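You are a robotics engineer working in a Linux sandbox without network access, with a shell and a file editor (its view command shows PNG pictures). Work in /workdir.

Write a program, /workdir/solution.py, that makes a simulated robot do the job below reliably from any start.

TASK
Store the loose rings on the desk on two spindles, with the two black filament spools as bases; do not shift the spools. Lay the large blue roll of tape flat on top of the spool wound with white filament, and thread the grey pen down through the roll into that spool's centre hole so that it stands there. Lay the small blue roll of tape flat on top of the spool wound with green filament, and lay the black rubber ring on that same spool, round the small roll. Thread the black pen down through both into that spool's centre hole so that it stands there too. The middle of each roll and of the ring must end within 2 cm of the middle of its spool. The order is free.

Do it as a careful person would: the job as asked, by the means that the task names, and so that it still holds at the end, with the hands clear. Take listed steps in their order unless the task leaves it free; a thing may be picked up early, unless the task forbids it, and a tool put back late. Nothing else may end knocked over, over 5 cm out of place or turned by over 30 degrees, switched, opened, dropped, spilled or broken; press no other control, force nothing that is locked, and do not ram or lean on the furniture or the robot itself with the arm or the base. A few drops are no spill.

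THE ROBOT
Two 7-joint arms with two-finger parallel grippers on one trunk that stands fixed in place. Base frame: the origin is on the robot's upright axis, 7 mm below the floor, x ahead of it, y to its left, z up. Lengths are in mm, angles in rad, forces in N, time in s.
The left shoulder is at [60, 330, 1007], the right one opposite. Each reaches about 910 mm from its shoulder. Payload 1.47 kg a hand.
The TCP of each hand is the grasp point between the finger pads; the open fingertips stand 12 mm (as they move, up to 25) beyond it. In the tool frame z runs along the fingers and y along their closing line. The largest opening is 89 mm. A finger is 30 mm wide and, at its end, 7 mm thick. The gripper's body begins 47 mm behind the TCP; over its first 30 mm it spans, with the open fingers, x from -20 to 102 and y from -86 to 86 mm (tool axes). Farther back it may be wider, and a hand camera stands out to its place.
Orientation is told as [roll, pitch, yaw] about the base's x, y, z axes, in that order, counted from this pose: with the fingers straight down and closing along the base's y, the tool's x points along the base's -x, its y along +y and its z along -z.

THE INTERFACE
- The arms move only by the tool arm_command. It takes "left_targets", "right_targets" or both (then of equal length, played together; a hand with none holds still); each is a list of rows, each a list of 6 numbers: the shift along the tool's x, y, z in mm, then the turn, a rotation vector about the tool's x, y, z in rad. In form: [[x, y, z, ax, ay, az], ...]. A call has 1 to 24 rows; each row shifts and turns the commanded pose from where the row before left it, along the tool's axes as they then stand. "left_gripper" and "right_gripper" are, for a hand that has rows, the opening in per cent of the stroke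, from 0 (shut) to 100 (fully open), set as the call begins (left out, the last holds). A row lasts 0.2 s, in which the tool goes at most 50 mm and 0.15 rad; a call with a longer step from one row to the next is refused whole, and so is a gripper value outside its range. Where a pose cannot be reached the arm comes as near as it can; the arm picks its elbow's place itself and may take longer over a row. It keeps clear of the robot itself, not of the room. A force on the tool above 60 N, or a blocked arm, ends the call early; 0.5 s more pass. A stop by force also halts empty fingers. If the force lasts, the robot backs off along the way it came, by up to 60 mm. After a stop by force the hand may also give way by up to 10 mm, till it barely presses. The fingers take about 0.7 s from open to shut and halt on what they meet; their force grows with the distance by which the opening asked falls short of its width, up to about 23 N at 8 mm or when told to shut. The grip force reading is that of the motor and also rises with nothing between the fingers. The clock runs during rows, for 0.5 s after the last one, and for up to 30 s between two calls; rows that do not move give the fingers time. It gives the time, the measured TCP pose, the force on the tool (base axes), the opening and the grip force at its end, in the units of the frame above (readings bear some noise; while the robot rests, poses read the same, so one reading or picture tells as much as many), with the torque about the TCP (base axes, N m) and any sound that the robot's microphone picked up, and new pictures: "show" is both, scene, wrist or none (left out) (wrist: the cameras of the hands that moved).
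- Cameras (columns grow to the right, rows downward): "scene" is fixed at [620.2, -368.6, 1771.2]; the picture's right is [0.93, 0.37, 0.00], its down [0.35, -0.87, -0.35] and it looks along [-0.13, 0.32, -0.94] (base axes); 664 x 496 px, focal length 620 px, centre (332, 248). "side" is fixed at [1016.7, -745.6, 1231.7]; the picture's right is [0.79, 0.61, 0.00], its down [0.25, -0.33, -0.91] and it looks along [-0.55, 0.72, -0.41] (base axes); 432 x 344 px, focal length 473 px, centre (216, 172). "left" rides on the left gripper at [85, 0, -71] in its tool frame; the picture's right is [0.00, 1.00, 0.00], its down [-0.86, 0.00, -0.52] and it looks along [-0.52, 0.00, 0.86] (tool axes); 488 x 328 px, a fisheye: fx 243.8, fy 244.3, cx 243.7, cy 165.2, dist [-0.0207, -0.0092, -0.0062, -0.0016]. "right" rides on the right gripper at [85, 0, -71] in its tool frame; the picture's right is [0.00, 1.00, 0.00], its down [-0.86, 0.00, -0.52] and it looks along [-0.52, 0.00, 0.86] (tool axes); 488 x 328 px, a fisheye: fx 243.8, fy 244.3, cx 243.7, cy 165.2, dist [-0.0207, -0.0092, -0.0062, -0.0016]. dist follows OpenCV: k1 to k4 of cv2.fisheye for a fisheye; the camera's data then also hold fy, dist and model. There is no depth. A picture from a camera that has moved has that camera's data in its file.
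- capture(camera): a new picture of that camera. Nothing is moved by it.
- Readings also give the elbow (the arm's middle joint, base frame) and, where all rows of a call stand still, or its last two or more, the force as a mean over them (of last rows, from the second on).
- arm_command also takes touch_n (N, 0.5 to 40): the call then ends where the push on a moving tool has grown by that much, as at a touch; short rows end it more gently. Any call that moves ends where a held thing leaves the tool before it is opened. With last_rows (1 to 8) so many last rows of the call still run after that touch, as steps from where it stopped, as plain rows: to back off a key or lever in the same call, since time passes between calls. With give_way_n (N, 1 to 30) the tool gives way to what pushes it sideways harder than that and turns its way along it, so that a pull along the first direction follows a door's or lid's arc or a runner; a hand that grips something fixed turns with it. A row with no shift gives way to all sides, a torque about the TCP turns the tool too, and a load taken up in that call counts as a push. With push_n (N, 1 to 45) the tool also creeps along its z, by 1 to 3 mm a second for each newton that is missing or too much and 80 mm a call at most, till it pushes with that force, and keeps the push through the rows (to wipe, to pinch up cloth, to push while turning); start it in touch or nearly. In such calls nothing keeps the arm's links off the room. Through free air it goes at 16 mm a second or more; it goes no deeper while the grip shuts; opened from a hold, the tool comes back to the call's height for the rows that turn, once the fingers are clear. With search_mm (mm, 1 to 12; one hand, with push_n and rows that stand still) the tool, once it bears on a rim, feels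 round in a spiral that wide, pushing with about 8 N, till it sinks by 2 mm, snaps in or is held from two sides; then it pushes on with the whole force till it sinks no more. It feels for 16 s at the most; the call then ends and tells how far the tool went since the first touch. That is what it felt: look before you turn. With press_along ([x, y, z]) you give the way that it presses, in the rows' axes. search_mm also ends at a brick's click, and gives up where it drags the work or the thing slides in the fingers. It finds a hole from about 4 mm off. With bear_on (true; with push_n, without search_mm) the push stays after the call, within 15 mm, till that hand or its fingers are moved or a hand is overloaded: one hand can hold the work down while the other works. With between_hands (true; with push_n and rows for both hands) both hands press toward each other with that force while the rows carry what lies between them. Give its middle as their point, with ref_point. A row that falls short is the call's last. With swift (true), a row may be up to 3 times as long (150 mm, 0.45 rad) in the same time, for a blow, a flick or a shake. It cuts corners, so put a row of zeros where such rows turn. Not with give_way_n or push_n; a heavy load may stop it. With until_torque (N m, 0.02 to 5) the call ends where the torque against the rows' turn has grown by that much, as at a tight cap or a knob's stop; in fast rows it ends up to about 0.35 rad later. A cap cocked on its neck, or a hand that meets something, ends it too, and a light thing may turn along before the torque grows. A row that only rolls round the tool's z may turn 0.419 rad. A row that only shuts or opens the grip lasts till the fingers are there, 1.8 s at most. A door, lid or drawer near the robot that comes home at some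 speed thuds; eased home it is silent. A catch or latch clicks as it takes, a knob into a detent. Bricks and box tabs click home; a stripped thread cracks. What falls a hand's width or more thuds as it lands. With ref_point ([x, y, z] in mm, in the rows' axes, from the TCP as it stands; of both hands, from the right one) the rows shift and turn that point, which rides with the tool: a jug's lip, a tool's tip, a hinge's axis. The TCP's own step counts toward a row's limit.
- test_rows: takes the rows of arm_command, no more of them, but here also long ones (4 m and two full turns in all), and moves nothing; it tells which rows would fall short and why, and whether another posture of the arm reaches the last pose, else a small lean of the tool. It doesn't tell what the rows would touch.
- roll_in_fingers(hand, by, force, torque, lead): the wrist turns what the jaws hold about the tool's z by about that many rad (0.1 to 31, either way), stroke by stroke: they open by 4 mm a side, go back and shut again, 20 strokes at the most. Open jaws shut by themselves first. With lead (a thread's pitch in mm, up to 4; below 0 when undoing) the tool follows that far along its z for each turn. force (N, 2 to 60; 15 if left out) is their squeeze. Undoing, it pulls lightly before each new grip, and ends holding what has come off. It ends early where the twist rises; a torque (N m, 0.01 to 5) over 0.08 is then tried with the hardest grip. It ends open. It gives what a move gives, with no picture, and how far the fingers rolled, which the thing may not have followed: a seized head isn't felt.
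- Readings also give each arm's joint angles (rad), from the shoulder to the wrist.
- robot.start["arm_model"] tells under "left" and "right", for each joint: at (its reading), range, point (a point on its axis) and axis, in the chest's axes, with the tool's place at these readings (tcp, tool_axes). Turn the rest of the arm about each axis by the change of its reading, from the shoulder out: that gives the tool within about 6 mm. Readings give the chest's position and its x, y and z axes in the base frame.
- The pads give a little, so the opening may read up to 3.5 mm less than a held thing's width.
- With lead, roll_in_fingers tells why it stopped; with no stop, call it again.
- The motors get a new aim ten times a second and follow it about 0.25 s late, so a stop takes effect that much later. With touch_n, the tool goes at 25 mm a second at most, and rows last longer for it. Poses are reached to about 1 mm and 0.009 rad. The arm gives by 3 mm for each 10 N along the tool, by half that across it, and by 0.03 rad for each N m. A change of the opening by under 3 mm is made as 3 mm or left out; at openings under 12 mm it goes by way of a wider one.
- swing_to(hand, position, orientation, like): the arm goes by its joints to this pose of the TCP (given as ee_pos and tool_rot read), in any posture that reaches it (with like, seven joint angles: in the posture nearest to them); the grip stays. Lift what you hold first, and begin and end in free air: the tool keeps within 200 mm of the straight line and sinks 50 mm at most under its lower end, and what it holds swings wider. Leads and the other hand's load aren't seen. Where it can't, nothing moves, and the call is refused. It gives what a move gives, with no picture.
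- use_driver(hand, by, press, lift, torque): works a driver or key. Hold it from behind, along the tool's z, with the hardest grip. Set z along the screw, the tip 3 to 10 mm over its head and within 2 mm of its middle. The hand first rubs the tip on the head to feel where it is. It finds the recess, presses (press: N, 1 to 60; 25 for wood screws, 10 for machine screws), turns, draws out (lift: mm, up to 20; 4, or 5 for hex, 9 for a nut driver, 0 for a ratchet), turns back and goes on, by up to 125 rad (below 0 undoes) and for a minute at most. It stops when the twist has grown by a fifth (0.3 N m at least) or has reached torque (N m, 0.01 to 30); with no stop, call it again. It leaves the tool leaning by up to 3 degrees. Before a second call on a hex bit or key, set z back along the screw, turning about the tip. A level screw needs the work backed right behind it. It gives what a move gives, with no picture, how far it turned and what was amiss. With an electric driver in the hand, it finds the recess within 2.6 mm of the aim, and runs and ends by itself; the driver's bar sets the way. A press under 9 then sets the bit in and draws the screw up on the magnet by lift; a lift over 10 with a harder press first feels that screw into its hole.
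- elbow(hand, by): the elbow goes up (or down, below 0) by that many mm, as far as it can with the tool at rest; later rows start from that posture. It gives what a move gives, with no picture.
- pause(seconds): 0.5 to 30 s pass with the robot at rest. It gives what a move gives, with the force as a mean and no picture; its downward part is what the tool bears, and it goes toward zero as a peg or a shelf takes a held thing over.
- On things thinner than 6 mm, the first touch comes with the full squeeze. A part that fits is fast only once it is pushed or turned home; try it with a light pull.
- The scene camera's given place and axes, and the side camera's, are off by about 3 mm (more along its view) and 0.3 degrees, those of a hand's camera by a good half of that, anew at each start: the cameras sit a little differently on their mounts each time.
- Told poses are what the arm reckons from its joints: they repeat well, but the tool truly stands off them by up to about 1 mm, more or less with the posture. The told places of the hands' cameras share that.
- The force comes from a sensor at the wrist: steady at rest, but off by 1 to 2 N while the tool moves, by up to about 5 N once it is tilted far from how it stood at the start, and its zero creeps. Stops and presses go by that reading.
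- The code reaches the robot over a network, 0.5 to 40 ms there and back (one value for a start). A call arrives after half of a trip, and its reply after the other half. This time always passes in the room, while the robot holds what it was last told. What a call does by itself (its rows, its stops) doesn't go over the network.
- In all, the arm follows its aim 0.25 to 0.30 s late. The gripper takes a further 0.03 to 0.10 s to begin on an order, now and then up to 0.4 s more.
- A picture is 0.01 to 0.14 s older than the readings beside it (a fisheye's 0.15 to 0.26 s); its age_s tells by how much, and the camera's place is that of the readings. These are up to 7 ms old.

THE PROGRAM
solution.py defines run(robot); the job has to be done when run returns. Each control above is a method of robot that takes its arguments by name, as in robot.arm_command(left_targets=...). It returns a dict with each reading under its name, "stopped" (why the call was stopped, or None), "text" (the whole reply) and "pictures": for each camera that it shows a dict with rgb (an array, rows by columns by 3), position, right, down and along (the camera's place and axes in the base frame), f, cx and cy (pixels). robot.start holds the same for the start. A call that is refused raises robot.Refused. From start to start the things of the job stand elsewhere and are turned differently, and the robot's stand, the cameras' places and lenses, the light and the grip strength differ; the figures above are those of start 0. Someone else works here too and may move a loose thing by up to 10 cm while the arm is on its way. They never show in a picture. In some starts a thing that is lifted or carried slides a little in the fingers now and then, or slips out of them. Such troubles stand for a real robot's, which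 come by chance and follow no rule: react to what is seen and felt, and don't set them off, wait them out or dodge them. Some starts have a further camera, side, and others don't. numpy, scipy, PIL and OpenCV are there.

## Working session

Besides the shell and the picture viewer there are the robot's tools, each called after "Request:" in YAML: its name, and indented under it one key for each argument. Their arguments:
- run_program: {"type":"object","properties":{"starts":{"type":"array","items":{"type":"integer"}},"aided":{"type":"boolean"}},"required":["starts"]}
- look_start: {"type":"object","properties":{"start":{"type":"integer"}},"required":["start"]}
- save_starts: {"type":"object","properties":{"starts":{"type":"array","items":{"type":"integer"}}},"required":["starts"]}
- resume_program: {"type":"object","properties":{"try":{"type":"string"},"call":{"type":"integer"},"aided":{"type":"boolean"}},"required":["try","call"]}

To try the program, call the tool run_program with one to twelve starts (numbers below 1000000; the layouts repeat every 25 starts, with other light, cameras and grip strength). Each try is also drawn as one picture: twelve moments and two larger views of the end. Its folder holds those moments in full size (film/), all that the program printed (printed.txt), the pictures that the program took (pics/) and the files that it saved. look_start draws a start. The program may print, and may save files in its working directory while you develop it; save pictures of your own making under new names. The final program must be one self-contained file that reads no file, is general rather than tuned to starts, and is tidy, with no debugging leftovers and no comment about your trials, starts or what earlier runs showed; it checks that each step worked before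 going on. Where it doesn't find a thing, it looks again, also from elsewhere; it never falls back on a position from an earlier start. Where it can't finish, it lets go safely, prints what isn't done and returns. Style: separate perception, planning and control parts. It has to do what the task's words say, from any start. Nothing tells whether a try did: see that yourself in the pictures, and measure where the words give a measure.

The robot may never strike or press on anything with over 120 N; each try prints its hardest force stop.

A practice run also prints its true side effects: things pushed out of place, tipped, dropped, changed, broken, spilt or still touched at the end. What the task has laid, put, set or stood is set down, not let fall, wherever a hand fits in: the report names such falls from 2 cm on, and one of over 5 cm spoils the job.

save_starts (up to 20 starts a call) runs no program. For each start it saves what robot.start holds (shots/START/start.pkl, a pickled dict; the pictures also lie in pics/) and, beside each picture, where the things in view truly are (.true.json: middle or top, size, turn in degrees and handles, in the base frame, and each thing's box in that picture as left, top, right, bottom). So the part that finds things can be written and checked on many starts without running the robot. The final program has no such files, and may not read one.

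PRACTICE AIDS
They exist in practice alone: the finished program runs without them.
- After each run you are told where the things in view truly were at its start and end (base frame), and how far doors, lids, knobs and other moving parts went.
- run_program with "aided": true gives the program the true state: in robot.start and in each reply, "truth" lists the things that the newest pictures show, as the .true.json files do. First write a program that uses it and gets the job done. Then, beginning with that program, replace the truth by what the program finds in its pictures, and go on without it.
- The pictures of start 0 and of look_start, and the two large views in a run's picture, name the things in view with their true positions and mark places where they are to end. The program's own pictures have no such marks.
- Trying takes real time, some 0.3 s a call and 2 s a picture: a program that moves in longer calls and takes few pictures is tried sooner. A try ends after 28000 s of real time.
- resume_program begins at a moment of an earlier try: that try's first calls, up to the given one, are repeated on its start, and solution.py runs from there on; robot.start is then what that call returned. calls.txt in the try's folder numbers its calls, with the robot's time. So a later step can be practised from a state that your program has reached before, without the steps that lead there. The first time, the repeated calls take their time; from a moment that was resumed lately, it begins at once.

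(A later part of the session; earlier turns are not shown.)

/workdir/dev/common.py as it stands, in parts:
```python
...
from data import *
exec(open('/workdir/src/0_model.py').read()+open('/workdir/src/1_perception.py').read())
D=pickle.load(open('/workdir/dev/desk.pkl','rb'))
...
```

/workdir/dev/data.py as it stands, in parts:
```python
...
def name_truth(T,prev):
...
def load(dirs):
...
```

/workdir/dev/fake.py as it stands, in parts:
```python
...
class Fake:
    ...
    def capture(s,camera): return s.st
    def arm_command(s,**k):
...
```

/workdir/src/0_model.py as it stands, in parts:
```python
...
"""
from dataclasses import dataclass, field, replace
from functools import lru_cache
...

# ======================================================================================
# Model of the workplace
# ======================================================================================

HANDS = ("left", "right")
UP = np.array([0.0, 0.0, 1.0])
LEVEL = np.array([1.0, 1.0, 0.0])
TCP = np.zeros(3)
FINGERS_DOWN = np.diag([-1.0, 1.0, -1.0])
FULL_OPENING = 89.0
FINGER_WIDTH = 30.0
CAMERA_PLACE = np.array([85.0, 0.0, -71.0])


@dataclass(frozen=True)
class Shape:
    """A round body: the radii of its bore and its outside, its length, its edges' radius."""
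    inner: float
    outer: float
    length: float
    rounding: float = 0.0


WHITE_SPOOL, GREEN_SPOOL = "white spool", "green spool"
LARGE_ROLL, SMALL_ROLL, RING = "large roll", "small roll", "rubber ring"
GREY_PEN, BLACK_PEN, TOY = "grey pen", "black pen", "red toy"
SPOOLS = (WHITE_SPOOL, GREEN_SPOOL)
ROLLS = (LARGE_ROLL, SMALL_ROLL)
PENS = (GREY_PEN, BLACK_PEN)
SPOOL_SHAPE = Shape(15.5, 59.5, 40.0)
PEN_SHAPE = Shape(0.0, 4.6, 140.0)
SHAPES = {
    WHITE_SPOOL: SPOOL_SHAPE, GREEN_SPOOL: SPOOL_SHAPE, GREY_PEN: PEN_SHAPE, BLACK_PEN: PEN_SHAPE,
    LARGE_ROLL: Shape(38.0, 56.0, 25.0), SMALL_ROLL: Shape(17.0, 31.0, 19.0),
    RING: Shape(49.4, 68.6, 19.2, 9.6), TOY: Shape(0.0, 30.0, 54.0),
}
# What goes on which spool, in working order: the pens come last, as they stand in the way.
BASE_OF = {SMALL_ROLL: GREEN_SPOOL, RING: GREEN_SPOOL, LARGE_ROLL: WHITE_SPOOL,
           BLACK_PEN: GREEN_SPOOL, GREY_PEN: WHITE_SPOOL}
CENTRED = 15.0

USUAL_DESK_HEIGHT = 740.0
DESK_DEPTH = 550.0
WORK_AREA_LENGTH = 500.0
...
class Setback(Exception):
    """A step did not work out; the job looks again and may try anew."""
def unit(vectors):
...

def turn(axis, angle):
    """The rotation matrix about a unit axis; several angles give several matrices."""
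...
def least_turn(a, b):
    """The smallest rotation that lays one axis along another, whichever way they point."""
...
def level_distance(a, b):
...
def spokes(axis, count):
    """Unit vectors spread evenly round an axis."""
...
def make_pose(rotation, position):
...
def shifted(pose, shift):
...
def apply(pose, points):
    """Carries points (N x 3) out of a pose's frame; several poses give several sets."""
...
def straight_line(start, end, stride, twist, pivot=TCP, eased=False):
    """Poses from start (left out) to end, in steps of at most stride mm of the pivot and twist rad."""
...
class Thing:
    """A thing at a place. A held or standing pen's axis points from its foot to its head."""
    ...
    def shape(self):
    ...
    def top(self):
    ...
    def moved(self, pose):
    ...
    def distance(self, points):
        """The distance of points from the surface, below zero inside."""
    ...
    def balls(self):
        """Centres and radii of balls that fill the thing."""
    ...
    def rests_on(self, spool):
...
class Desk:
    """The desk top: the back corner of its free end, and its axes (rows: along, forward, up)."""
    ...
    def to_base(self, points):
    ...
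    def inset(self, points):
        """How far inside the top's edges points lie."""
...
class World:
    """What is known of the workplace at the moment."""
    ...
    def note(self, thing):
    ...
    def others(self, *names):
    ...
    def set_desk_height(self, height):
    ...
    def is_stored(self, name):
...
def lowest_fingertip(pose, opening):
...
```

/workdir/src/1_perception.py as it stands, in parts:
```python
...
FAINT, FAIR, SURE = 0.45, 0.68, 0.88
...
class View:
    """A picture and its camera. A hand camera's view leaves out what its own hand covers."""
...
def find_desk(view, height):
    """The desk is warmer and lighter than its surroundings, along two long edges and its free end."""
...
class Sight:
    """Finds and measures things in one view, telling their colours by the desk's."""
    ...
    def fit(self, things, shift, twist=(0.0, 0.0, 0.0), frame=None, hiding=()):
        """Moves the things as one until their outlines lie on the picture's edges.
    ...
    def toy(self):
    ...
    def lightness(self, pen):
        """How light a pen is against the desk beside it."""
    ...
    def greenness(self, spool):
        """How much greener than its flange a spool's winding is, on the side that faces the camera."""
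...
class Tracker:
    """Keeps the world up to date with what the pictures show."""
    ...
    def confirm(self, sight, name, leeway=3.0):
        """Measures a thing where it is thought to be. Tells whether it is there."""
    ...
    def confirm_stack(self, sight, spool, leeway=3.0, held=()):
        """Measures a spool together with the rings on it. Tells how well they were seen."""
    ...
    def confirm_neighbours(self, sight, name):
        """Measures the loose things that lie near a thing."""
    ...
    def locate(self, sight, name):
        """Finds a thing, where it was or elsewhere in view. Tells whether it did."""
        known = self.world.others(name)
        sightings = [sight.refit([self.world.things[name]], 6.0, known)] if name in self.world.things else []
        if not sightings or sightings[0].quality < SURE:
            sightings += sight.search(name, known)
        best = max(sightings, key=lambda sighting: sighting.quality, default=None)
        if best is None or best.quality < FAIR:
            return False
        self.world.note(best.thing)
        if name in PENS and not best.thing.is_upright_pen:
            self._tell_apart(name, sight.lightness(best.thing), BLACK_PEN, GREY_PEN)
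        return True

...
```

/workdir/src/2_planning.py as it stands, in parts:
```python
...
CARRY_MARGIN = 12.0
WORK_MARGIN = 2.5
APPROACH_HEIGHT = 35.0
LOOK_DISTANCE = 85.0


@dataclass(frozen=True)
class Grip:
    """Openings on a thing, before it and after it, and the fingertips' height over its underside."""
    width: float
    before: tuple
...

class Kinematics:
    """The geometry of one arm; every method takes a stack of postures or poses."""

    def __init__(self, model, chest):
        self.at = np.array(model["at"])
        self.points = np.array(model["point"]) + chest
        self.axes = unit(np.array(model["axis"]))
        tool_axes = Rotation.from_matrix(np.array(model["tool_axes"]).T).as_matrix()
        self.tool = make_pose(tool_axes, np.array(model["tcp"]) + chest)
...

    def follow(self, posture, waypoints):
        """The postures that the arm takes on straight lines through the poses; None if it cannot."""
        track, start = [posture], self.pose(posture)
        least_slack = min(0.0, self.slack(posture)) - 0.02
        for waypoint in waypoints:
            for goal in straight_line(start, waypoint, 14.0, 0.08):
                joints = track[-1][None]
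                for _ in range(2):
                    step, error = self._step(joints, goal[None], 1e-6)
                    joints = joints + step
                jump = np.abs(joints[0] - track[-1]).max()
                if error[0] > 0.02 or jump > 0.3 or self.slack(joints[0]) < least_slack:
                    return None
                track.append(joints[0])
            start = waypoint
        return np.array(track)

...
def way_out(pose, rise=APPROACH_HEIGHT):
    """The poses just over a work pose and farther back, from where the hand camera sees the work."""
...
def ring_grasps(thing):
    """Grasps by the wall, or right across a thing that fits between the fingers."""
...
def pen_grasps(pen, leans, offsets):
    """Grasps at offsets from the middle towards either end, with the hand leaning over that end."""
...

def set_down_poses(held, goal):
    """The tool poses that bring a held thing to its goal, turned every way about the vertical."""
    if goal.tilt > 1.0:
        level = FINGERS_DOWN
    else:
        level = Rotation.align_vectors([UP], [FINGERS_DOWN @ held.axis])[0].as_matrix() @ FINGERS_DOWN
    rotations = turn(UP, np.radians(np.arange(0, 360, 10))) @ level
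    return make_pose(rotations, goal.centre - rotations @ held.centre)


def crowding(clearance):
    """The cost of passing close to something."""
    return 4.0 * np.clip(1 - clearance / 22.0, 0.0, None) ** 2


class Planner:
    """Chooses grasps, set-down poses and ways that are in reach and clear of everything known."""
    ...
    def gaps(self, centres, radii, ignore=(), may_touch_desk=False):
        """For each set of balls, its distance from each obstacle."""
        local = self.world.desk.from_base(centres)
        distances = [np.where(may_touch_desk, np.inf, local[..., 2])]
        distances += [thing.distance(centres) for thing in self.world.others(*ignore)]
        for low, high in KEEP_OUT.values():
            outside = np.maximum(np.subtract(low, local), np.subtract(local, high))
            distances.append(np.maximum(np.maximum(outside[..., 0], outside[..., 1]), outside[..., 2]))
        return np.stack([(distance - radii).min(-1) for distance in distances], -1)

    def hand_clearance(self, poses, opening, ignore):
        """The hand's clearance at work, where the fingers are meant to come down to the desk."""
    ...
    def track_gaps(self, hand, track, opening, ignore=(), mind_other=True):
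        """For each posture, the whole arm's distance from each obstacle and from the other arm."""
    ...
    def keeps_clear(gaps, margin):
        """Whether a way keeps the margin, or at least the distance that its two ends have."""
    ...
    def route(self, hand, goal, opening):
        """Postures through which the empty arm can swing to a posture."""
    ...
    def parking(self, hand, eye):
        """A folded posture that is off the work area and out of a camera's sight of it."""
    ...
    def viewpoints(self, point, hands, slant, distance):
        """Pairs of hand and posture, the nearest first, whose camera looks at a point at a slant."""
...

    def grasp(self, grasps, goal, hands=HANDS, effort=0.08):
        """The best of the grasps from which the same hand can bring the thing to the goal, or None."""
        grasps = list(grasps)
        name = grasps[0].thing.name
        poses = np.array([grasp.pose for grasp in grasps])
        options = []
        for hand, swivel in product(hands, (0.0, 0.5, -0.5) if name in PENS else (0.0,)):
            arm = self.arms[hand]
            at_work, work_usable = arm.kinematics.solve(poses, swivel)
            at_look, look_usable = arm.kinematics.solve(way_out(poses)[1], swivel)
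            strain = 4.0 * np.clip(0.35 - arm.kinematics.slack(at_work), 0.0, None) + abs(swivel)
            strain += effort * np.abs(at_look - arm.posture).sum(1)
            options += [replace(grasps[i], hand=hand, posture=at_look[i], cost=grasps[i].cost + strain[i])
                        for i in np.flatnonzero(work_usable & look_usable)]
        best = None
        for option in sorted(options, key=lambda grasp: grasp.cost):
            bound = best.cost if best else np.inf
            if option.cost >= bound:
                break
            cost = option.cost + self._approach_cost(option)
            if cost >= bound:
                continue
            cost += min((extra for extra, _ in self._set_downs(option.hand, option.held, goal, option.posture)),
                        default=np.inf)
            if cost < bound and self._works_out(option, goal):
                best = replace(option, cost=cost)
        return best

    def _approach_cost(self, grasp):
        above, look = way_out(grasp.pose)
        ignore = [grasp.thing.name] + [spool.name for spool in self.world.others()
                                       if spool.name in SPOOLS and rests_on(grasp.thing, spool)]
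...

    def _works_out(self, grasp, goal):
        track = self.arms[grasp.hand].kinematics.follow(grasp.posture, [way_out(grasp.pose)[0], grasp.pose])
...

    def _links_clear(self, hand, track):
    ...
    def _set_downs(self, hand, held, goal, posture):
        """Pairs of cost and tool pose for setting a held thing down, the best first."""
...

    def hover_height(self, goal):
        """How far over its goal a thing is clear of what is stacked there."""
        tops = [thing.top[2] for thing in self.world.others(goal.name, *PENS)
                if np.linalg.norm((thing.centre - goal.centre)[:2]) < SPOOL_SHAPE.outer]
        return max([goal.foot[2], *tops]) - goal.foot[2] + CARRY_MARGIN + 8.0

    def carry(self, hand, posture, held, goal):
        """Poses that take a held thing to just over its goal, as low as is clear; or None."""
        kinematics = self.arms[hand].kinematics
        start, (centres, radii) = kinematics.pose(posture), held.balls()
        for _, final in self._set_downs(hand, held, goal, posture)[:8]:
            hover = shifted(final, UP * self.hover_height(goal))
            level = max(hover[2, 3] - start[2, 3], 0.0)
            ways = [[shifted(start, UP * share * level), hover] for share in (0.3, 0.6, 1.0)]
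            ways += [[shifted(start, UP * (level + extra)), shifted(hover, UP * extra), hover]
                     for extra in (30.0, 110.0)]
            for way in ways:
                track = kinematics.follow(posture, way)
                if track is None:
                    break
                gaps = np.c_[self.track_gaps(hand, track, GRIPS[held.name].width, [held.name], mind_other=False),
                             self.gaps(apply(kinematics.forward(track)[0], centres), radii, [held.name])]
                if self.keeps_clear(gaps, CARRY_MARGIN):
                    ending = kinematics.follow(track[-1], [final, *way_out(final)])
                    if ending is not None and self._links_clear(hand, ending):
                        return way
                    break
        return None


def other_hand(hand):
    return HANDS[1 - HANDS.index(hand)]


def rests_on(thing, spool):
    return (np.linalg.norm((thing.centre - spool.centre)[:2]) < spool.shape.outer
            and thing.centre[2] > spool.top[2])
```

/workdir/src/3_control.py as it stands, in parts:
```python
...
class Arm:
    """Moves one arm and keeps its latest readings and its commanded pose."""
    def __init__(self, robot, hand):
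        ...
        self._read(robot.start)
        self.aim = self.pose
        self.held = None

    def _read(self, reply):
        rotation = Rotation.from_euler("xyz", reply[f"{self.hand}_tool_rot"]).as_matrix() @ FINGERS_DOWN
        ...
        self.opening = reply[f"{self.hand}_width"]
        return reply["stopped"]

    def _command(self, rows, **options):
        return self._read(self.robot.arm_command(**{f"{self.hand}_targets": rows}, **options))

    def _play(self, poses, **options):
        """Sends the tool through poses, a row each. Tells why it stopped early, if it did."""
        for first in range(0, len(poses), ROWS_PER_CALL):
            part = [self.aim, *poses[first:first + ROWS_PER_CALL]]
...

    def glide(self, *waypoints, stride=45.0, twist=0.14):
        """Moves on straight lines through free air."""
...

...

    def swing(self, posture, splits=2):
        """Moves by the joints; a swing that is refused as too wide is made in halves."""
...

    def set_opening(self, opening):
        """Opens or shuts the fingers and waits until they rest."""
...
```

```bash
cd /workdir && cat > dev/ed.py <<'E'
M,P,L,C,J=['/workdir/src/'+x for x in('0_model.py','1_perception.py','2_planning.py','3_control.py','4_job.py')]
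def sub(path, old, new):
    s=open(path).read(); assert s.count(old)==1,(path,old,s.count(old)); open(path,'w').write(s.replace(old,new))
def between(path, a, b, new):
    s=open(path).read(); i=s.index(a); j=s.index(b,i+1) if b else len(s); open(path,'w').write(s[:i]+new+s[j:])
E
python3 - <<'E'
exec(open('/workdir/dev/ed.py').read())
between(P,'        if name in PENS and not best.thing.is_upright_pen:',None,'''        if name in PENS and not any(thing.is_upright_pen for thing in self.world.others()):
            self._tell_apart(name, sight.lightness(best.thing), BLACK_PEN, GREY_PEN)
        return True

    def _tell_apart(self, name, shade, lesser, greater):
        """Notes the shade of one of two like things, and swaps their names where the shades say so."""
        shades, things = self.shades, self.world.things
        shades[name] = shade
        if shades.get(lesser, -np.inf) > shades.get(greater, np.inf):
            shades[lesser], shades[greater] = shades[greater], shades[lesser]
            things[lesser], things[greater] = replace(things[greater], name=lesser), replace(things[lesser], name=greater)

    def identify_spools(self, sights):
        """Takes the desk's height and the filaments' colours from a slanting sight of each spool."""
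        rough = [self.world.things[name] for name in SPOOLS]
        sightings = [sight.fit([spool], (6.0, 6.0, 6.0), hiding=self.world.others(spool.name))
                     for sight, spool in zip(sights, rough)]
        if min(sighting.quality for sighting in sightings) < FAIR:
            raise Setback("the spools are not where they seemed to be")
        spools = [sighting.thing for sighting in sightings]
        shades = [sight.greenness(spool) for sight, spool in zip(sights, spools)]
        if np.ptp(shades) < 0.12:
            raise Setback("the spools look alike from here")
        self.world.set_desk_height(np.mean([spool.foot[2] for spool in spools]))
        for name, index in zip((WHITE_SPOOL, GREEN_SPOOL), np.argsort(shades)):
            self.shades[name] = shades[index]
            self.world.note(Thing(name, spools[index].centre * LEVEL + self.world.things[name].centre * UP, UP))

    def held(self, sight, held, tool_pose):
        """How a thing sits in the fingers now, between which it may have slid or swung; None if unclear."""
        swing = 0.1 if held.name in PENS else 0.04
        sighting = sight.fit([held.moved(tool_pose)], (2.0, 1.5, 2.0), (0.0, swing, 0.0), tool_pose,
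                             self.world.others(held.name))
        return sighting.thing.moved(np.linalg.inv(tool_pose)) if sighting.quality > FAIR else None
''')
# ---------------- planning
sub(L,'LOOK_DISTANCE = 85.0\n','LOOK_DISTANCE = 85.0\nCAMERA_FREE_SIGHT = 0.35\nPEN_LIFT = 10.0\nPEN_SWAY = 0.2\n# The ring is set down a little towards the hand, so that it rests firmly as the fingers open.\nRING_OFFSET = 6.0\n')
between(L,'@dataclass(frozen=True)\nclass Grip','class Kinematics','''@dataclass(frozen=True)
class Grip:
    """A thing's width, the openings before, while and after it is held, and the fingertips' height over its foot."""
    width: float
    before: tuple
    during: float
    after: float
    floor_gap: float


PEN_GRIP = Grip(9.2, (28.0, 20.0), 8.0, 26.0, 0.7)
GRIPS = {RING: Grip(20.0, (42.0, 29.0), 18.0, 30.0, 1.5), LARGE_ROLL: Grip(18.0, (42.0, 30.0), 10.0, 32.0, 5.0),
         SMALL_ROLL: Grip(62.0, (84.0, 72.0), 54.0, 72.0, 6.0), GREY_PEN: PEN_GRIP, BLACK_PEN: PEN_GRIP}


''')
between(L,'def set_down_poses','def crowding','''def grasps_for(thing, goal):
    """The ways to take a thing to its goal. A pen that is to stand is taken near its head, at a slant."""
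    if thing.name not in PENS:
        return list(ring_grasps(thing))
    if goal.is_upright_pen:
        return list(pen_grasps(thing, np.radians([45, 38, 52, 30, 22]), (42.0, 30.0, 52.0)))
    return list(pen_grasps(thing, np.radians([0, 15, -15, 30, 45]), (0.0, 20.0, -20.0, 40.0, -40.0)))


def set_down_pose(held, goal, rotation):
    """The tool pose, turned as little as possible from a rotation, that brings a held thing to its goal."""
    rotation = least_turn(rotation @ held.axis, goal.axis) @ rotation
    offset = rotation @ held.centre
    return make_pose(rotation, goal.centre - offset - RING_OFFSET * unit(offset * LEVEL) * (held.name == RING))


def set_down_poses(held, goal):
    """The tool poses that bring a held thing to its goal, turned every way about the vertical that serves."""
    if goal.tilt < 1.0:
        pose, headings = set_down_pose(held, goal, FINGERS_DOWN), np.radians(np.arange(0, 360, 10))
    else:
        pose = set_down_pose(held, replace(goal, axis=np.array([1.0, 0.0, 0.0])), FINGERS_DOWN)
        headings = np.arctan2(goal.axis[1], goal.axis[0]) + np.array([0.0, np.pi])
    return make_pose(turn(UP, headings), goal.centre) @ shifted(pose, -goal.centre)


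''')
sub(L,'''        distances += [thing.distance(centres) for thing in self.world.others(*ignore)]
''','''        sway = PEN_SWAY * np.clip(local[..., 2], 0.0, PEN_SHAPE.length)
        distances += [thing.distance(centres) - sway * thing.is_upright_pen for thing in self.world.others(*ignore)]
''')
sub(L,'def follow(self, posture, waypoints):','def follow(self, posture, waypoints, pivot=TCP):')
sub(L,'straight_line(start, waypoint, 14.0, 0.08)','straight_line(start, waypoint, 14.0, 0.07, pivot)')
sub(L,'''    def grasp(self, grasps, goal, hands=HANDS, effort=0.08):
        """The best of the grasps from which the same hand can bring the thing to the goal, or None."""
        grasps = list(grasps)
        name = grasps[0].thing.name
''','''    def grasp(self, thing, goal):
        """The best grasp from which the same hand can bring the thing to the goal, or None."""
        grasps = grasps_for(thing, goal)
''')
sub(L,'product(hands, (0.0, 0.5, -0.5) if name in PENS else (0.0,))','product(HANDS, (0.0, 0.5, -0.5) if thing.name in PENS else (0.0,))')
sub(L,'strain += effort *','strain += 0.08 *')
sub(L,'''            cost = option.cost + self._approach_cost(option)
            if cost >= bound:
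                continue
''','''            clearance = self._approach_clearance(option)
            cost = option.cost + crowding(clearance)
            if cost >= bound or clearance < WORK_MARGIN:
                continue
''')
between(L,'    def _approach_cost','    def _works_out','''    def adjusted(self, grasp, goal):
        """The grasp, moved to where its thing is now seen; None if that is far or does not work out."""
        before, now = grasp.thing, self.world.things[grasp.thing.name]
        if np.linalg.norm(now.centre - before.centre) > 20.0 or abs(now.axis @ before.axis) < 0.98:
            return None
        rotation = least_turn(before.axis, now.axis)
        motion = make_pose(rotation, now.centre - rotation @ before.centre)
        grasp = replace(grasp, thing=before.moved(motion), pose=motion @ grasp.pose,
                        posture=self.arms[grasp.hand].posture)
        return grasp if self._approach_clearance(grasp) > 0.5 and self._works_out(grasp, goal) else None

    def relay(self, thing, goal):
        """A grasp and a free place on the desk from which the thing can then be taken to its goal, or None."""
        desk = self.world.desk
        spots = desk.to_base(list(product(np.arange(60.0, WORK_AREA_LENGTH - 50.0, 40.0),
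                                          np.arange(130.0, DESK_DEPTH - 50.0, 40.0), [0.0])))
        if thing.name in PENS:
            places = [Thing(thing.name, spot + UP * PEN_SHAPE.outer, axis) for spot, axis in product(spots, spokes(UP, 8)[:4])]
        else:
            places = [Thing(thing.name, spot + UP * thing.shape.length / 2, UP) for spot in spots]
        room = np.array([min(self.gaps(*place.balls(), [thing.name], True).min(), desk.inset(place.balls()[0]).min() + 20.0)
                         for place in places])
        detour = np.array([np.linalg.norm(place.centre - thing.centre) for place in places])
        for index in np.argsort(0.2 * detour - np.minimum(room, 50.0))[:60]:
            grasp = room[index] > 20.0 and self.grasp(places[index], goal) and self.grasp(thing, places[index])
            if grasp:
                return grasp, places[index]
        return None

    def _approach_clearance(self, grasp):
        above, look = way_out(grasp.pose)
        ignore = [grasp.thing.name, *(name for name in SPOOLS if grasp.thing.rests_on(self.world.things[name]))]
        poses = np.concatenate([straight_line(look, above, 30.0, 1.0), straight_line(above, grasp.pose, 12.0, 1.0)])
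        return self.hand_clearance(poses, grasp.opening, ignore).min()

''')
between(L,'    def hover_height',None,'''    def hover_height(self, goal):
        """How far over its goal a thing is clear of what is stacked there."""
        tops = [thing.top[2] for thing in self.world.others(goal.name, *PENS)
                if level_distance(thing.centre, goal.centre) < SPOOL_SHAPE.outer]
        return max([goal.foot[2], *tops]) - goal.foot[2] + CARRY_MARGIN + 8.0

    def carry(self, hand, posture, held, goal):
        """Poses that take a held thing's foot on straight lines to just over its goal; or None."""
        kinematics = self.arms[hand].kinematics
        start, (centres, radii) = kinematics.pose(posture), held.balls()
        for _, final in self._set_downs(hand, held, goal, posture)[:6]:
            for way in self._ways(start, shifted(final, UP * self.hover_height(goal)), held, goal):
                track = kinematics.follow(posture, way, held.foot)
                if track is None:
                    break
                gaps = np.c_[self.track_gaps(hand, track, GRIPS[held.name].width, [held.name], mind_other=False),
                             self.gaps(apply(kinematics.forward(track)[0], centres), radii, [held.name])]
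                if self.keeps_clear(gaps, CARRY_MARGIN):
                    ending = kinematics.follow(track[-1], [final, *way_out(final)])
                    if ending is not None and self._links_clear(hand, ending):
                        return way
                    break
        return None

    def _ways(self, start, hover, held, goal):
        """Ways to carry a thing, the lowest first. A pen is set upright with its foot close over the desk."""
        rise = max(held.moved(hover).foot[2] - held.moved(start).foot[2], 0.0)
        if goal.is_upright_pen:
            lifted = shifted(start, UP * PEN_LIFT)
            foot = held.moved(lifted).foot
            for spot in (self._roomy_spot(foot, held.name), foot):
                upright = shifted(hover, spot - held.moved(hover).foot)
                yield [lifted, upright, shifted(upright, UP * (rise - PEN_LIFT)), hover]
        for share in (0.3, 0.6, 1.0):
            yield [shifted(start, UP * share * rise), hover]
        for extra in (30.0, 110.0):
            yield [shifted(start, UP * (rise + extra)), shifted(hover, UP * extra), hover]

    def _roomy_spot(self, near, name):
        """A point level with and close to another that is well away from all things and the desk's edges."""
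        spots = near + np.concatenate([radius * spokes(UP, 16) for radius in range(0, 141, 20)])
        room = np.minimum(self.gaps(spots[:, None], np.zeros(1), [name], True).min(-1), self.world.desk.inset(spots))
        return spots[np.argmax(np.minimum(room, 80.0) - 0.3 * level_distance(spots, near))]


def other_hand(hand):
    return HANDS[1 - HANDS.index(hand)]
''')
# ---------------- control
sub(C,'''        self.held = None
''','''        self.held = None
        self.trail = []
''')
sub(C,'''        return reply["stopped"]
''','''        self.is_gripping = reply[f"{self.hand}_finger_force"] > 1.5
        return reply["stopped"]
''')
sub(C,'''        return self._read(self.robot.arm_command(**{f"{self.hand}_targets": rows}, **options))
''','''        try:
            return self._read(self.robot.arm_command(**{f"{self.hand}_targets": rows}, **options))
        except self.robot.Refused as refusal:
            raise Setback(f"the {self.hand} arm refused a move: {refusal}") from refusal
''')
between(C,'    def glide(','    def swing(','''    def _check_hold(self, stopped):
        if self.held and (not self.is_gripping or "left the tool" in (stopped or "")):
            raise Setback(f"the {self.held.name} slipped")

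    def glide(self, *waypoints, stride=30.0, twist=0.12):
        """Moves through free air: the TCP, or the foot of what is held, goes on straight lines."""
        pivot = self.held.foot if self.held else TCP
        stops = [self.aim, *waypoints]
        stopped = self._play(np.concatenate([straight_line(a, b, stride, twist, pivot, eased=True)
                                             for a, b in zip(stops, waypoints)]))
        self._check_hold(stopped)
        if stopped:
            raise Setback(f"the {self.hand} arm did not get through: {stopped}")

    def feel(self, goal, stride, force):
        """Moves towards a pose until it meets something. Tells whether it did."""
        stopped = self._play(straight_line(self.aim, goal, stride, 0.03), touch_n=force)
        self._check_hold(stopped)
        return stopped is not None

    def picture(self):
        """The hand camera's view once the arm has come to rest."""
        self._read(self.robot.pause(seconds=0.5))
        self._check_hold(None)
        return View(self.robot.capture(camera=self.hand)["pictures"][self.hand], self.pose, self.opening)

''')
open(J,'w').write('''

# ======================================================================================
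# The job
# ======================================================================================

ROUNDS = 30
TRIES_PER_THING = 9
APPROACHES_PER_TRY = 6


class Job:
    """Stores one thing after the other; after any setback it lets go and looks at everything anew."""

    def __init__(self, robot):
        self.robot = robot
        self.arms = {hand: Arm(robot, hand) for hand in HANDS}
        scene = View(robot.start["pictures"]["scene"])
        self.scene_eye = scene.eye
        self.world = World(find_desk(scene, USUAL_DESK_HEIGHT))
        self.tracker, self.planner = Tracker(self.world), Planner(self.world, self.arms)
        self.parked, self.missing = set(), set(BASE_OF)
        self.tries = dict.fromkeys(BASE_OF, 0)
        self.round = 0

    def run(self):
        for self.round in range(ROUNDS):
            try:
                self.let_go()
                self.survey()
                if not self.next_thing():
                    break
                while name := self.next_thing():
                    self.tries[name] += 1
                    self.store(name)
            except Setback as setback:
                print(f"Setback: {setback}.")
        else:
            with suppress(Setback):
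                self.let_go()
        for name in self.undone():
            print(f"Not done: the {name} is not on the {BASE_OF[name]}" + ", and was not found" * (name in self.missing))

    def undone(self):
        return [name for name in BASE_OF if name in self.missing or not self.world.is_stored(name)]

    def next_thing(self):
        return next((name for name in self.undone() if name not in self.missing and self.tries[name] < TRIES_PER_THING), None)

    # ---------------------------------------------------------------- getting about

    def travel(self, hand, posture):
        arm = self.arms[hand]
        if np.abs(posture - arm.posture).max() > 0.01:
            for stop in self.planner.route(hand, posture, arm.opening):
                arm.swing(stop)

    def park(self, hand):
        if hand not in self.parked:
            self.travel(hand, self.planner.parking(hand, self.scene_eye))
            self.parked.add(hand)

    def reach_out(self, hand, posture):
        """Brings one arm into a posture, with the other one out of the way."""
        self.park(other_hand(hand))
        self.parked.discard(hand)
        self.travel(hand, posture)
        return self.arms[hand]

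    # ---------------------------------------------------------------- looking

    def look(self, arm):
        return Sight(arm.picture(), self.world.desk)

    def look_at(self, point, slants, distance, variant=0):
        """A hand camera's sight of a point; other variants look from other sides."""
        hands_out = [hand for hand in HANDS if hand not in self.parked]
        for slant, hands in product(slants, (hands_out, HANDS)):
            options = self.planner.viewpoints(point, hands, slant, distance)
            if options:
                return self.look(self.reach_out(*options[7 * variant % len(options)]))
        raise Setback("no hand camera can be brought there")

    def look_around(self):
        """Sights of one part of the work area after the other."""
        for along, forward in ((0.25, 0.75), (0.25, 0.25), (0.75, 0.25), (0.75, 0.75)):
            point = self.world.desk.to_base([along * WORK_AREA_LENGTH, forward * DESK_DEPTH, 0.0])
            with suppress(Setback):
                yield self.look_at(point, (0.1, 0.4, 0.7), 330.0, self.round)

    def find(self, names, scene):
        """Finds things in the scene picture or else with the hand cameras. Returns those not found."""
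        for sight in chain([scene], self.look_around()):
            names = [name for name in names if not self.tracker.locate(sight, name)]
            if not names:
                break
        return names

    def survey(self):
        """Finds out where everything is."""
        for hand in HANDS:
            self.park(hand)
        view = View(self.robot.capture(camera="scene")["pictures"]["scene"])
        if GREEN_SPOOL in self.tracker.shades:
            self.survey_again(Sight(view, self.world.desk))
            return
        self.world.desk, self.world.things = find_desk(view, USUAL_DESK_HEIGHT), {}
        scene = Sight(view, self.world.desk)
        if toy := scene.toy():
            self.world.note(toy)
        missing = self.find([*SPOOLS, *BASE_OF], scene)
        if set(missing) & set(SPOOLS):
            raise Setback("the spools were not both found")
        self.tracker.identify_spools([self.look_at(self.world.things[name].top, (0.75, 0.9, 0.6), 260.0, self.round)
                                      for name in SPOOLS])
        self.missing = set(missing)

    def survey_again(self, scene):
        unseen = [*SPOOLS, *BASE_OF]
        for spool in SPOOLS:
            for variant in range(2):
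                sight = self.look_at(self.world.things[spool].top, (0.6, 0.8, 0.4), 310.0, variant)
                self.tracker.confirm_stack(sight, spool)
                stack = [thing.name for thing in self.world.stack(spool)]
                unseen = [name for name in unseen if not (name in stack and self.tracker.confirm(sight, name))]
                if not set(stack) & set(unseen):
                    break
        self.missing = set(self.find(unseen, scene))
        if self.missing & set(SPOOLS):
            raise Setback("the spools were not both found")

    # ---------------------------------------------------------------- handling

    def store(self, name):
        """Takes a thing to its spool, or first to a place on the desk from where that can be done."""
        for _ in range(APPROACHES_PER_TRY):
            thing, goal = self.world.things[name], self.world.goal(name)
            grasp = self.planner.grasp(thing, goal)
            plan = (grasp, goal) if grasp else self.planner.relay(thing, goal)
            if not plan:
                raise Setback(f"there is no way to take the {name}")
            if self.pick_up(*plan):
                self.put_down(self.arms[plan[0].hand], plan[1])
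                return
        raise Setback(f"the {name} could not be gripped")

    def pick_up(self, grasp, goal):
        """Comes down on a thing, looking at it at every stop, and grips it. Tells whether it is held."""
        name = grasp.thing.name
        arm = self.reach_out(grasp.hand, grasp.posture)
        arm.set_opening(grasp.opening)
        sight = self.look(arm)
        if not self.tracker.locate(sight, name):
            raise Setback(f"the {name} is no longer where it was")
        self.tracker.confirm_neighbours(sight, name)
        grasp = self.planner.adjusted(grasp, goal)
        if not grasp:
            return False
        above, look = way_out(grasp.pose)
        arm.glide(above)
        if self.lies_ready(arm, grasp) and self.descend(arm, grasp) and self.lies_ready(arm, grasp):
            arm.set_opening(GRIPS[name].during)
            if arm.is_gripping and abs(arm.opening - GRIPS[name].width) < 6.0:
                arm.held, arm.trail = grasp.held, [arm.aim]
                return True
            arm.set_opening(grasp.opening)
        arm.glide(above, look)
        return False

    def lies_ready(self, arm, grasp):
        name = grasp.thing.name
        return (self.tracker.confirm(self.look(arm), name)
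                and level_distance(self.world.things[name].centre, grasp.thing.centre) < 7.0)

    def descend(self, arm, grasp):
        """Lowers the open fingers to a grasp, feeling for the desk where they come close to it."""
        desk = self.world.desk
        tip = lowest_fingertip(grasp.pose, grasp.opening)
        probing = tip[2] < desk.height + 4.0 and desk.inset(tip) > 8.0
        touched = (arm.feel(shifted(grasp.pose, UP * 5.0), 5.0, 4.0)
                   or arm.feel(shifted(grasp.pose, -UP * 8.0 * probing), 1.0, 2.0))
        rise = 0.0
        if touched:
            rise = arm.pose[2, 3] - grasp.pose[2, 3] + GRIPS[grasp.thing.name].floor_gap
            if rise > 6.0:
                return False
            if probing:
                self.world.set_desk_height(desk.height + rise)
        if touched or probing:
            arm.glide(shifted(grasp.pose, UP * rise))
        return True

    def put_down(self, arm, goal):
        """Carries what an arm holds to its goal, sets it down there and checks that it stays."""
        name = goal.name
        way = self.planner.carry(arm.hand, arm.posture, arm.held, goal)
        if not way:
            raise Setback(f"there is no way to carry the {name}")
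        for pose in way:
            stands_up = arm.held.moved(pose).is_upright_pen and not arm.held.moved(arm.aim).is_upright_pen
            arm.glide(pose)
            arm.trail.append(pose)
            if stands_up:
                self.check_seat(arm, self.look(arm))
        if goal.rests_on(self.world.things[BASE_OF[name]]):
            sight = self.look(arm)
            stack = self.tracker.confirm_stack(sight, BASE_OF[name], held=[arm.held.moved(arm.pose)])
            if stack.in_view > 0.5 and stack.quality < FAINT:
                raise Setback(f"the {BASE_OF[name]} is no longer where it was")
            if name in ROLLS:
                self.check_seat(arm, sight)
            goal = self.world.goal(name)
        final = set_down_pose(arm.held, goal, arm.aim[:3, :3])
        ahead = unit(final[:3, 2] * LEVEL)
        for offset in (0.0, 9.0, -9.0) if goal.is_upright_pen else (0.0,):
            if self.lower(arm, shifted(final, offset * ahead), goal):
                break
        else:
            raise Setback(f"the {name} did not go down to its place")
        self.world.note(replace(goal, centre=arm.held.moved(arm.pose).centre * LEVEL + goal.centre * UP))
        self.release(arm)
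        if not self.tracker.confirm(self.look(arm), name):
            raise Setback(f"the {name} is not seen where it was set down")

    def check_seat(self, arm, sight):
        """Takes note of a held thing having slid or swung in the fingers."""
        seen = self.tracker.held(sight, arm.held, arm.pose)
        if seen and np.linalg.norm(seen.foot - arm.held.foot) > 5.0:
            arm.held = seen

    def lower(self, arm, final, goal):
        """Lowers a held thing until it bears. Tells whether that was at its goal; if not, it is raised again."""
        hover = shifted(final, UP * self.planner.hover_height(goal))
        arm.glide(hover)
        if not arm.feel(shifted(final, UP * 6.0), 3.0, 3.0):
            arm.feel(shifted(final, -UP * 8.0), 1.0, 2.5)
        if arm.pose[2, 3] - final[2, 3] < (22.0 if goal.is_upright_pen else 9.0):
            return True
        arm.glide(hover)
        return False

    def release(self, arm):
        """Opens the fingers and draws the hand back as far as it can go."""
        opening, arm.held = GRIPS[arm.held.name].after, None
        arm.set_opening(opening)
        way = way_out(arm.aim)
        while way and arm.kinematics.follow(arm.posture, way) is None:
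            way = way[:-1]
        if way:
            arm.glide(*way)

    def let_go(self):
        """Frees the hands: a thing that is still held goes back to where it was taken from."""
        for arm in self.arms.values():
            if arm.held and arm.is_gripping:
                with suppress(Setback):
                    arm.glide(*arm.trail[:0:-1], shifted(arm.trail[0], UP * 6.0))
                    arm.feel(arm.trail[0], 1.0, 3.0)
            if arm.held:
                self.release(arm)


def run(robot):
    Job(robot).run()
''')
sub(M,'from dataclasses import','from contextlib import suppress\nfrom dataclasses import')
E
cat > dev/build.sh <<'E'
#!/bin/sh
cd /workdir
cat src/0_model.py src/1_perception.py src/2_planning.py src/3_control.py src/4_job.py > solution.py
[ "$1" = final ] || cat dev/rec.py >> solution.py
python3 -m py_compile solution.py
E
chmod +x dev/build.sh; cat > dev/rec.py <<'E'


# ---- development recorder ----
class _Rec:
    def __init__(s,robot):
        s._r=robot; s.start=robot.start; s.Refused=robot.Refused; s.log=[('start','',{},robot.start)]
    def __getattr__(s,n):
        f=getattr(s._r,n)
        def g(**k):
            import sys
            fr=sys._getframe(1); st=[]
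            while fr and len(st)<9: st.append(fr.f_code.co_name); fr=fr.f_back
            r=f(**k); s.log.append((n,'<'.join(x for x in st if x not in('w','g')),k,r))
            return r
        return g
_run=run
def run(robot):
    import pickle,time
    r=_Rec(robot); ev=[]; out=open('trace.txt','w')
    def brief(x):
        if isinstance(x,Thing): return f'{x.name}{x.centre.round(1).tolist()}'+(f'ax{x.axis.round(2).tolist()}' if x.tilt>.005 else '')
        if isinstance(x,Sighting): return f'<{brief(x.thing)} v{x.in_view:.2f} e{x.edges:.2f} c{x.colour:.2f}>'
        if isinstance(x,Grasp): return f'G({x.hand} cost{x.cost:.1f} lean{np.degrees(np.arcsin(x.pose[2,0])):.0f} o{x.opening:.0f} {x.pose[:3,3].round().tolist()})'
        if isinstance(x,(list,tuple)): return '['+' '.join(filter(None,map(brief,x)))+']'
        if isinstance(x,(str,bool,np.bool_,type(None))): return str(x)
        if isinstance(x,float): return f'{x:.2f}'
        return ''
    depth=[0]
    def wrap(cls,n):
        f=getattr(cls,n)
        def w(self,*a,**k):
            t=time.process_time(); depth[0]+=1
            try: v=f(self,*a,**k)
            except Setback as e: v='SETBACK '+str(e); raise
            except Exception as e: v='ERROR'; raise
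            finally:
                depth[0]-=1
                print(len(r.log)-1,' '*depth[0]+n,brief(a[:2]),'->',brief(v),'%.1fs'%(time.process_time()-t),file=out,flush=True)
                if isinstance(v,Sighting): ev.append((len(r.log)-1,n,v.thing.name,v.thing.centre,v.thing.axis,v.in_view,v.edges,v.colour))
            return v
        setattr(cls,n,w)
    for cls,ns in ((Sight,'fit greenness lightness'),(Tracker,[n for n in vars(Tracker) if n[0]!='_']),(Planner,'grasp adjusted relay'),(World,'set_desk_height'),(Job,'survey store pick_up descend put_down lower let_go')):
        for n in (ns.split() if isinstance(ns,str) else ns): wrap(cls,n)
    try: _run(r)
    finally: pickle.dump(r.log,open('log.pkl','wb')); pickle.dump(ev,open('ev.pkl','wb'))
E
dev/build.sh; cat > dev/t_plan.py <<'E'
# planning alone, from the true layouts
import sys,time,json,pickle; sys.path[:0]=['/workdir','/workdir/dev']
from solution import *
from data import name_truth
D=pickle.load(open('/workdir/dev/desk.pkl','rb'))
class R: pass
def setup(s):
    r=R(); r.start=pickle.load(open(f'/workdir/shots/{s}/start.pkl','rb'))
    T=name_truth(json.load(open(f'/workdir/shots/{s}/pics/000_scene.true.json'))['things'],{})
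    O,u,v,z=D[s]; w=World(Desk(np.r_[O,z],np.array([[*u,0],[*v,0],[0,0,1.]])))
    for n,t in T.items():
        a=np.radians(t['yaw']); w.note(Thing(n,np.r_[t['centre'][:2],z+(4.6 if n in PENS else SHAPES[n].length/2)],np.array([np.cos(a),np.sin(a),0]) if n in PENS else UP))
    arms={h:Arm(r,h) for h in HANDS}; P=Planner(w,arms)
    for h in HANDS: arms[h].posture=P.parking(h,r.start['pictures']['scene']['position'])
    return w,arms,P
if __name__=='__main__':
  for s in map(int,sys.argv[1:]):
    w,arms,P=setup(s); o=[]
    if len(w.things)<8: print(s,'incomplete',list(w.things)); 
    for n in BASE_OF:
        if n not in w.things: continue
        t=time.time(); goal=w.goal(n); g=P.grasp(w.things[n],goal); x=''
        if not g:
            rl=P.relay(w.things[n],goal); x='RELAY'
            if not rl: o.append('NONE'); continue
            g=P.grasp(rl[1],goal)
        k=arms[g.hand].kinematics; q=k.follow(g.posture,[way_out(g.pose)[0],g.pose])[-1]
        o.append(f'{x}{g.hand[0]} c{g.cost:.1f} l{np.degrees(np.arcsin(g.pose[2,0])):.0f} o{g.opening:.0f} w{len(P.carry(g.hand,q,g.held,goal))} {time.time()-t:.0f}s'); w.note(goal); arms[g.hand].posture=g.posture
    print(s,*o,sep=' | ',flush=True)
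E
export OMP_NUM_THREADS=1; (timeout 550 python3 dev/t_plan.py 0 1 2 3 4 5 6 > /tmp/p1.txt 2>&1 & timeout 550 python3 dev/t_plan.py 7 8 9 10 11 12 13 14 > /tmp/p2.txt 2>&1; wait); cat /tmp/p1.txt /tmp/p2.txt
```

```text
0 incomplete ['rubber ring', 'small roll', 'large roll', 'grey pen', 'black pen', 'white spool', 'green spool']
0 | r c0.5 l0 o84 w2 0s | r c1.5 l-10 o42 w2 0s | l c0.4 l0 o42 w2 1s | l c1.1 l45 o28 w4 0s | l c1.0 l45 o28 w4 0s
1 incomplete ['rubber ring', 'small roll', 'large roll', 'grey pen', 'black pen', 'white spool', 'green spool']
1 | l c1.2 l-10 o84 w2 0s | l c0.4 l0 o42 w2 0s | l c0.9 l-10 o42 w2 0s | RELAYl c6.1 l22 o28 w4 3s | r c1.4 l45 o28 w4 0s
2 | r c0.5 l0 o84 w2 1s | r c1.5 l-20 o42 w2 0s | l c0.4 l0 o42 w2 0s | r c1.5 l45 o28 w4 0s | l c0.7 l45 o28 w4 0s
3 incomplete ['rubber ring', 'small roll', 'large roll', 'grey pen', 'black pen', 'white spool', 'green spool']
3 | r c0.7 l0 o84 w2 0s | l c2.0 l-20 o42 w2 0s | l c0.4 l0 o42 w2 0s | l c1.4 l45 o28 w4 0s | l c0.8 l45 o28 w4 0s
4 incomplete ['rubber ring', 'small roll', 'large roll', 'grey pen', 'black pen', 'white spool', 'green spool']
4 | r c0.6 l0 o84 w2 0s | l c2.1 l28 o42 w2 0s | l c0.3 l0 o42 w2 1s | r c1.4 l45 o28 w4 0s | l c1.0 l45 o28 w4 0s
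5 incomplete ['rubber ring', 'small roll', 'large roll', 'grey pen', 'black pen', 'white spool', 'green spool']
5 | r c0.5 l0 o84 w2 0s | r c1.3 l-10 o42 w2 1s | r c0.4 l0 o42 w2 1s | r c2.6 l22 o28 w4 0s | l c1.3 l45 o28 w4 0s
6 | r c0.4 l0 o84 w2 0s | l c1.8 l20 o42 w2 0s | l c0.2 l0 o42 w2 0s | l c1.2 l45 o28 w4 0s | r c1.1 l45 o28 w4 0s
7 incomplete ['rubber ring', 'small roll', 'large roll', 'grey pen', 'black pen', 'white spool', 'green spool']
7 | r c0.7 l0 o84 w2 1s | r c1.5 l-20 o42 w2 0s | l c0.4 l0 o42 w2 0s | r c1.2 l45 o28 w4 0s | l c0.9 l45 o28 w4 0s
8 incomplete ['rubber ring', 'small roll', 'large roll', 'grey pen', 'black pen', 'white spool', 'green spool']
8 | r c0.8 l0 o84 w2 0s | r c1.3 l-10 o42 w2 0s | l c0.4 l0 o42 w2 0s | l c1.7 l45 o28 w4 1s | l c1.1 l45 o28 w4 0s
9 incomplete ['rubber ring', 'small roll', 'large roll', 'grey pen', 'black pen', 'white spool', 'green spool']
9 | r c0.4 l0 o84 w2 0s | r c1.8 l-20 o42 w2 0s | l c0.4 l0 o42 w2 1s | r c1.1 l45 o28 w4 0s | l c0.7 l45 o28 w4 0s
10 incomplete ['rubber ring', 'small roll', 'large roll', 'grey pen', 'black pen', 'white spool', 'green spool']
10 | r c0.5 l0 o84 w2 0s | l c2.2 l28 o42 w2 0s | l c0.2 l0 o42 w2 0s | l c1.0 l45 o28 w4 0s | l c0.9 l45 o28 w4 0s
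11 incomplete ['rubber ring', 'small roll', 'large roll', 'grey pen', 'black pen', 'white spool', 'green spool']
11 | r c0.5 l0 o84 w2 0s | r c2.5 l35 o42 w2 0s | l c0.3 l0 o42 w2 0s | r c1.0 l45 o28 w4 0s | r c0.9 l45 o28 w4 0s
12 incomplete ['rubber ring', 'small roll', 'large roll', 'grey pen', 'black pen', 'white spool', 'green spool']
12 | r c1.2 l-10 o84 w2 1s | r c1.8 l-20 o42 w2 0s | l c0.4 l0 o42 w2 0s | l c1.5 l45 o28 w4 0s | l c0.9 l45 o28 w4 0s
13 incomplete ['rubber ring', 'small roll', 'large roll', 'grey pen', 'black pen', 'white spool', 'green spool']
13 | r c1.0 l10 o84 w2 1s | r c0.6 l0 o42 w2 0s | l c0.4 l0 o42 w2 1s | r c1.0 l45 o28 w4 0s | l c1.3 l45 o28 w2 0s
14 | r c0.7 l0 o84 w2 0s | r c2.2 l28 o42 w2 0s | l c0.7 l0 o42 w2 0s | r c1.0 l45 o28 w4 0s | l c1.1 l45 o28 w4 0s
```

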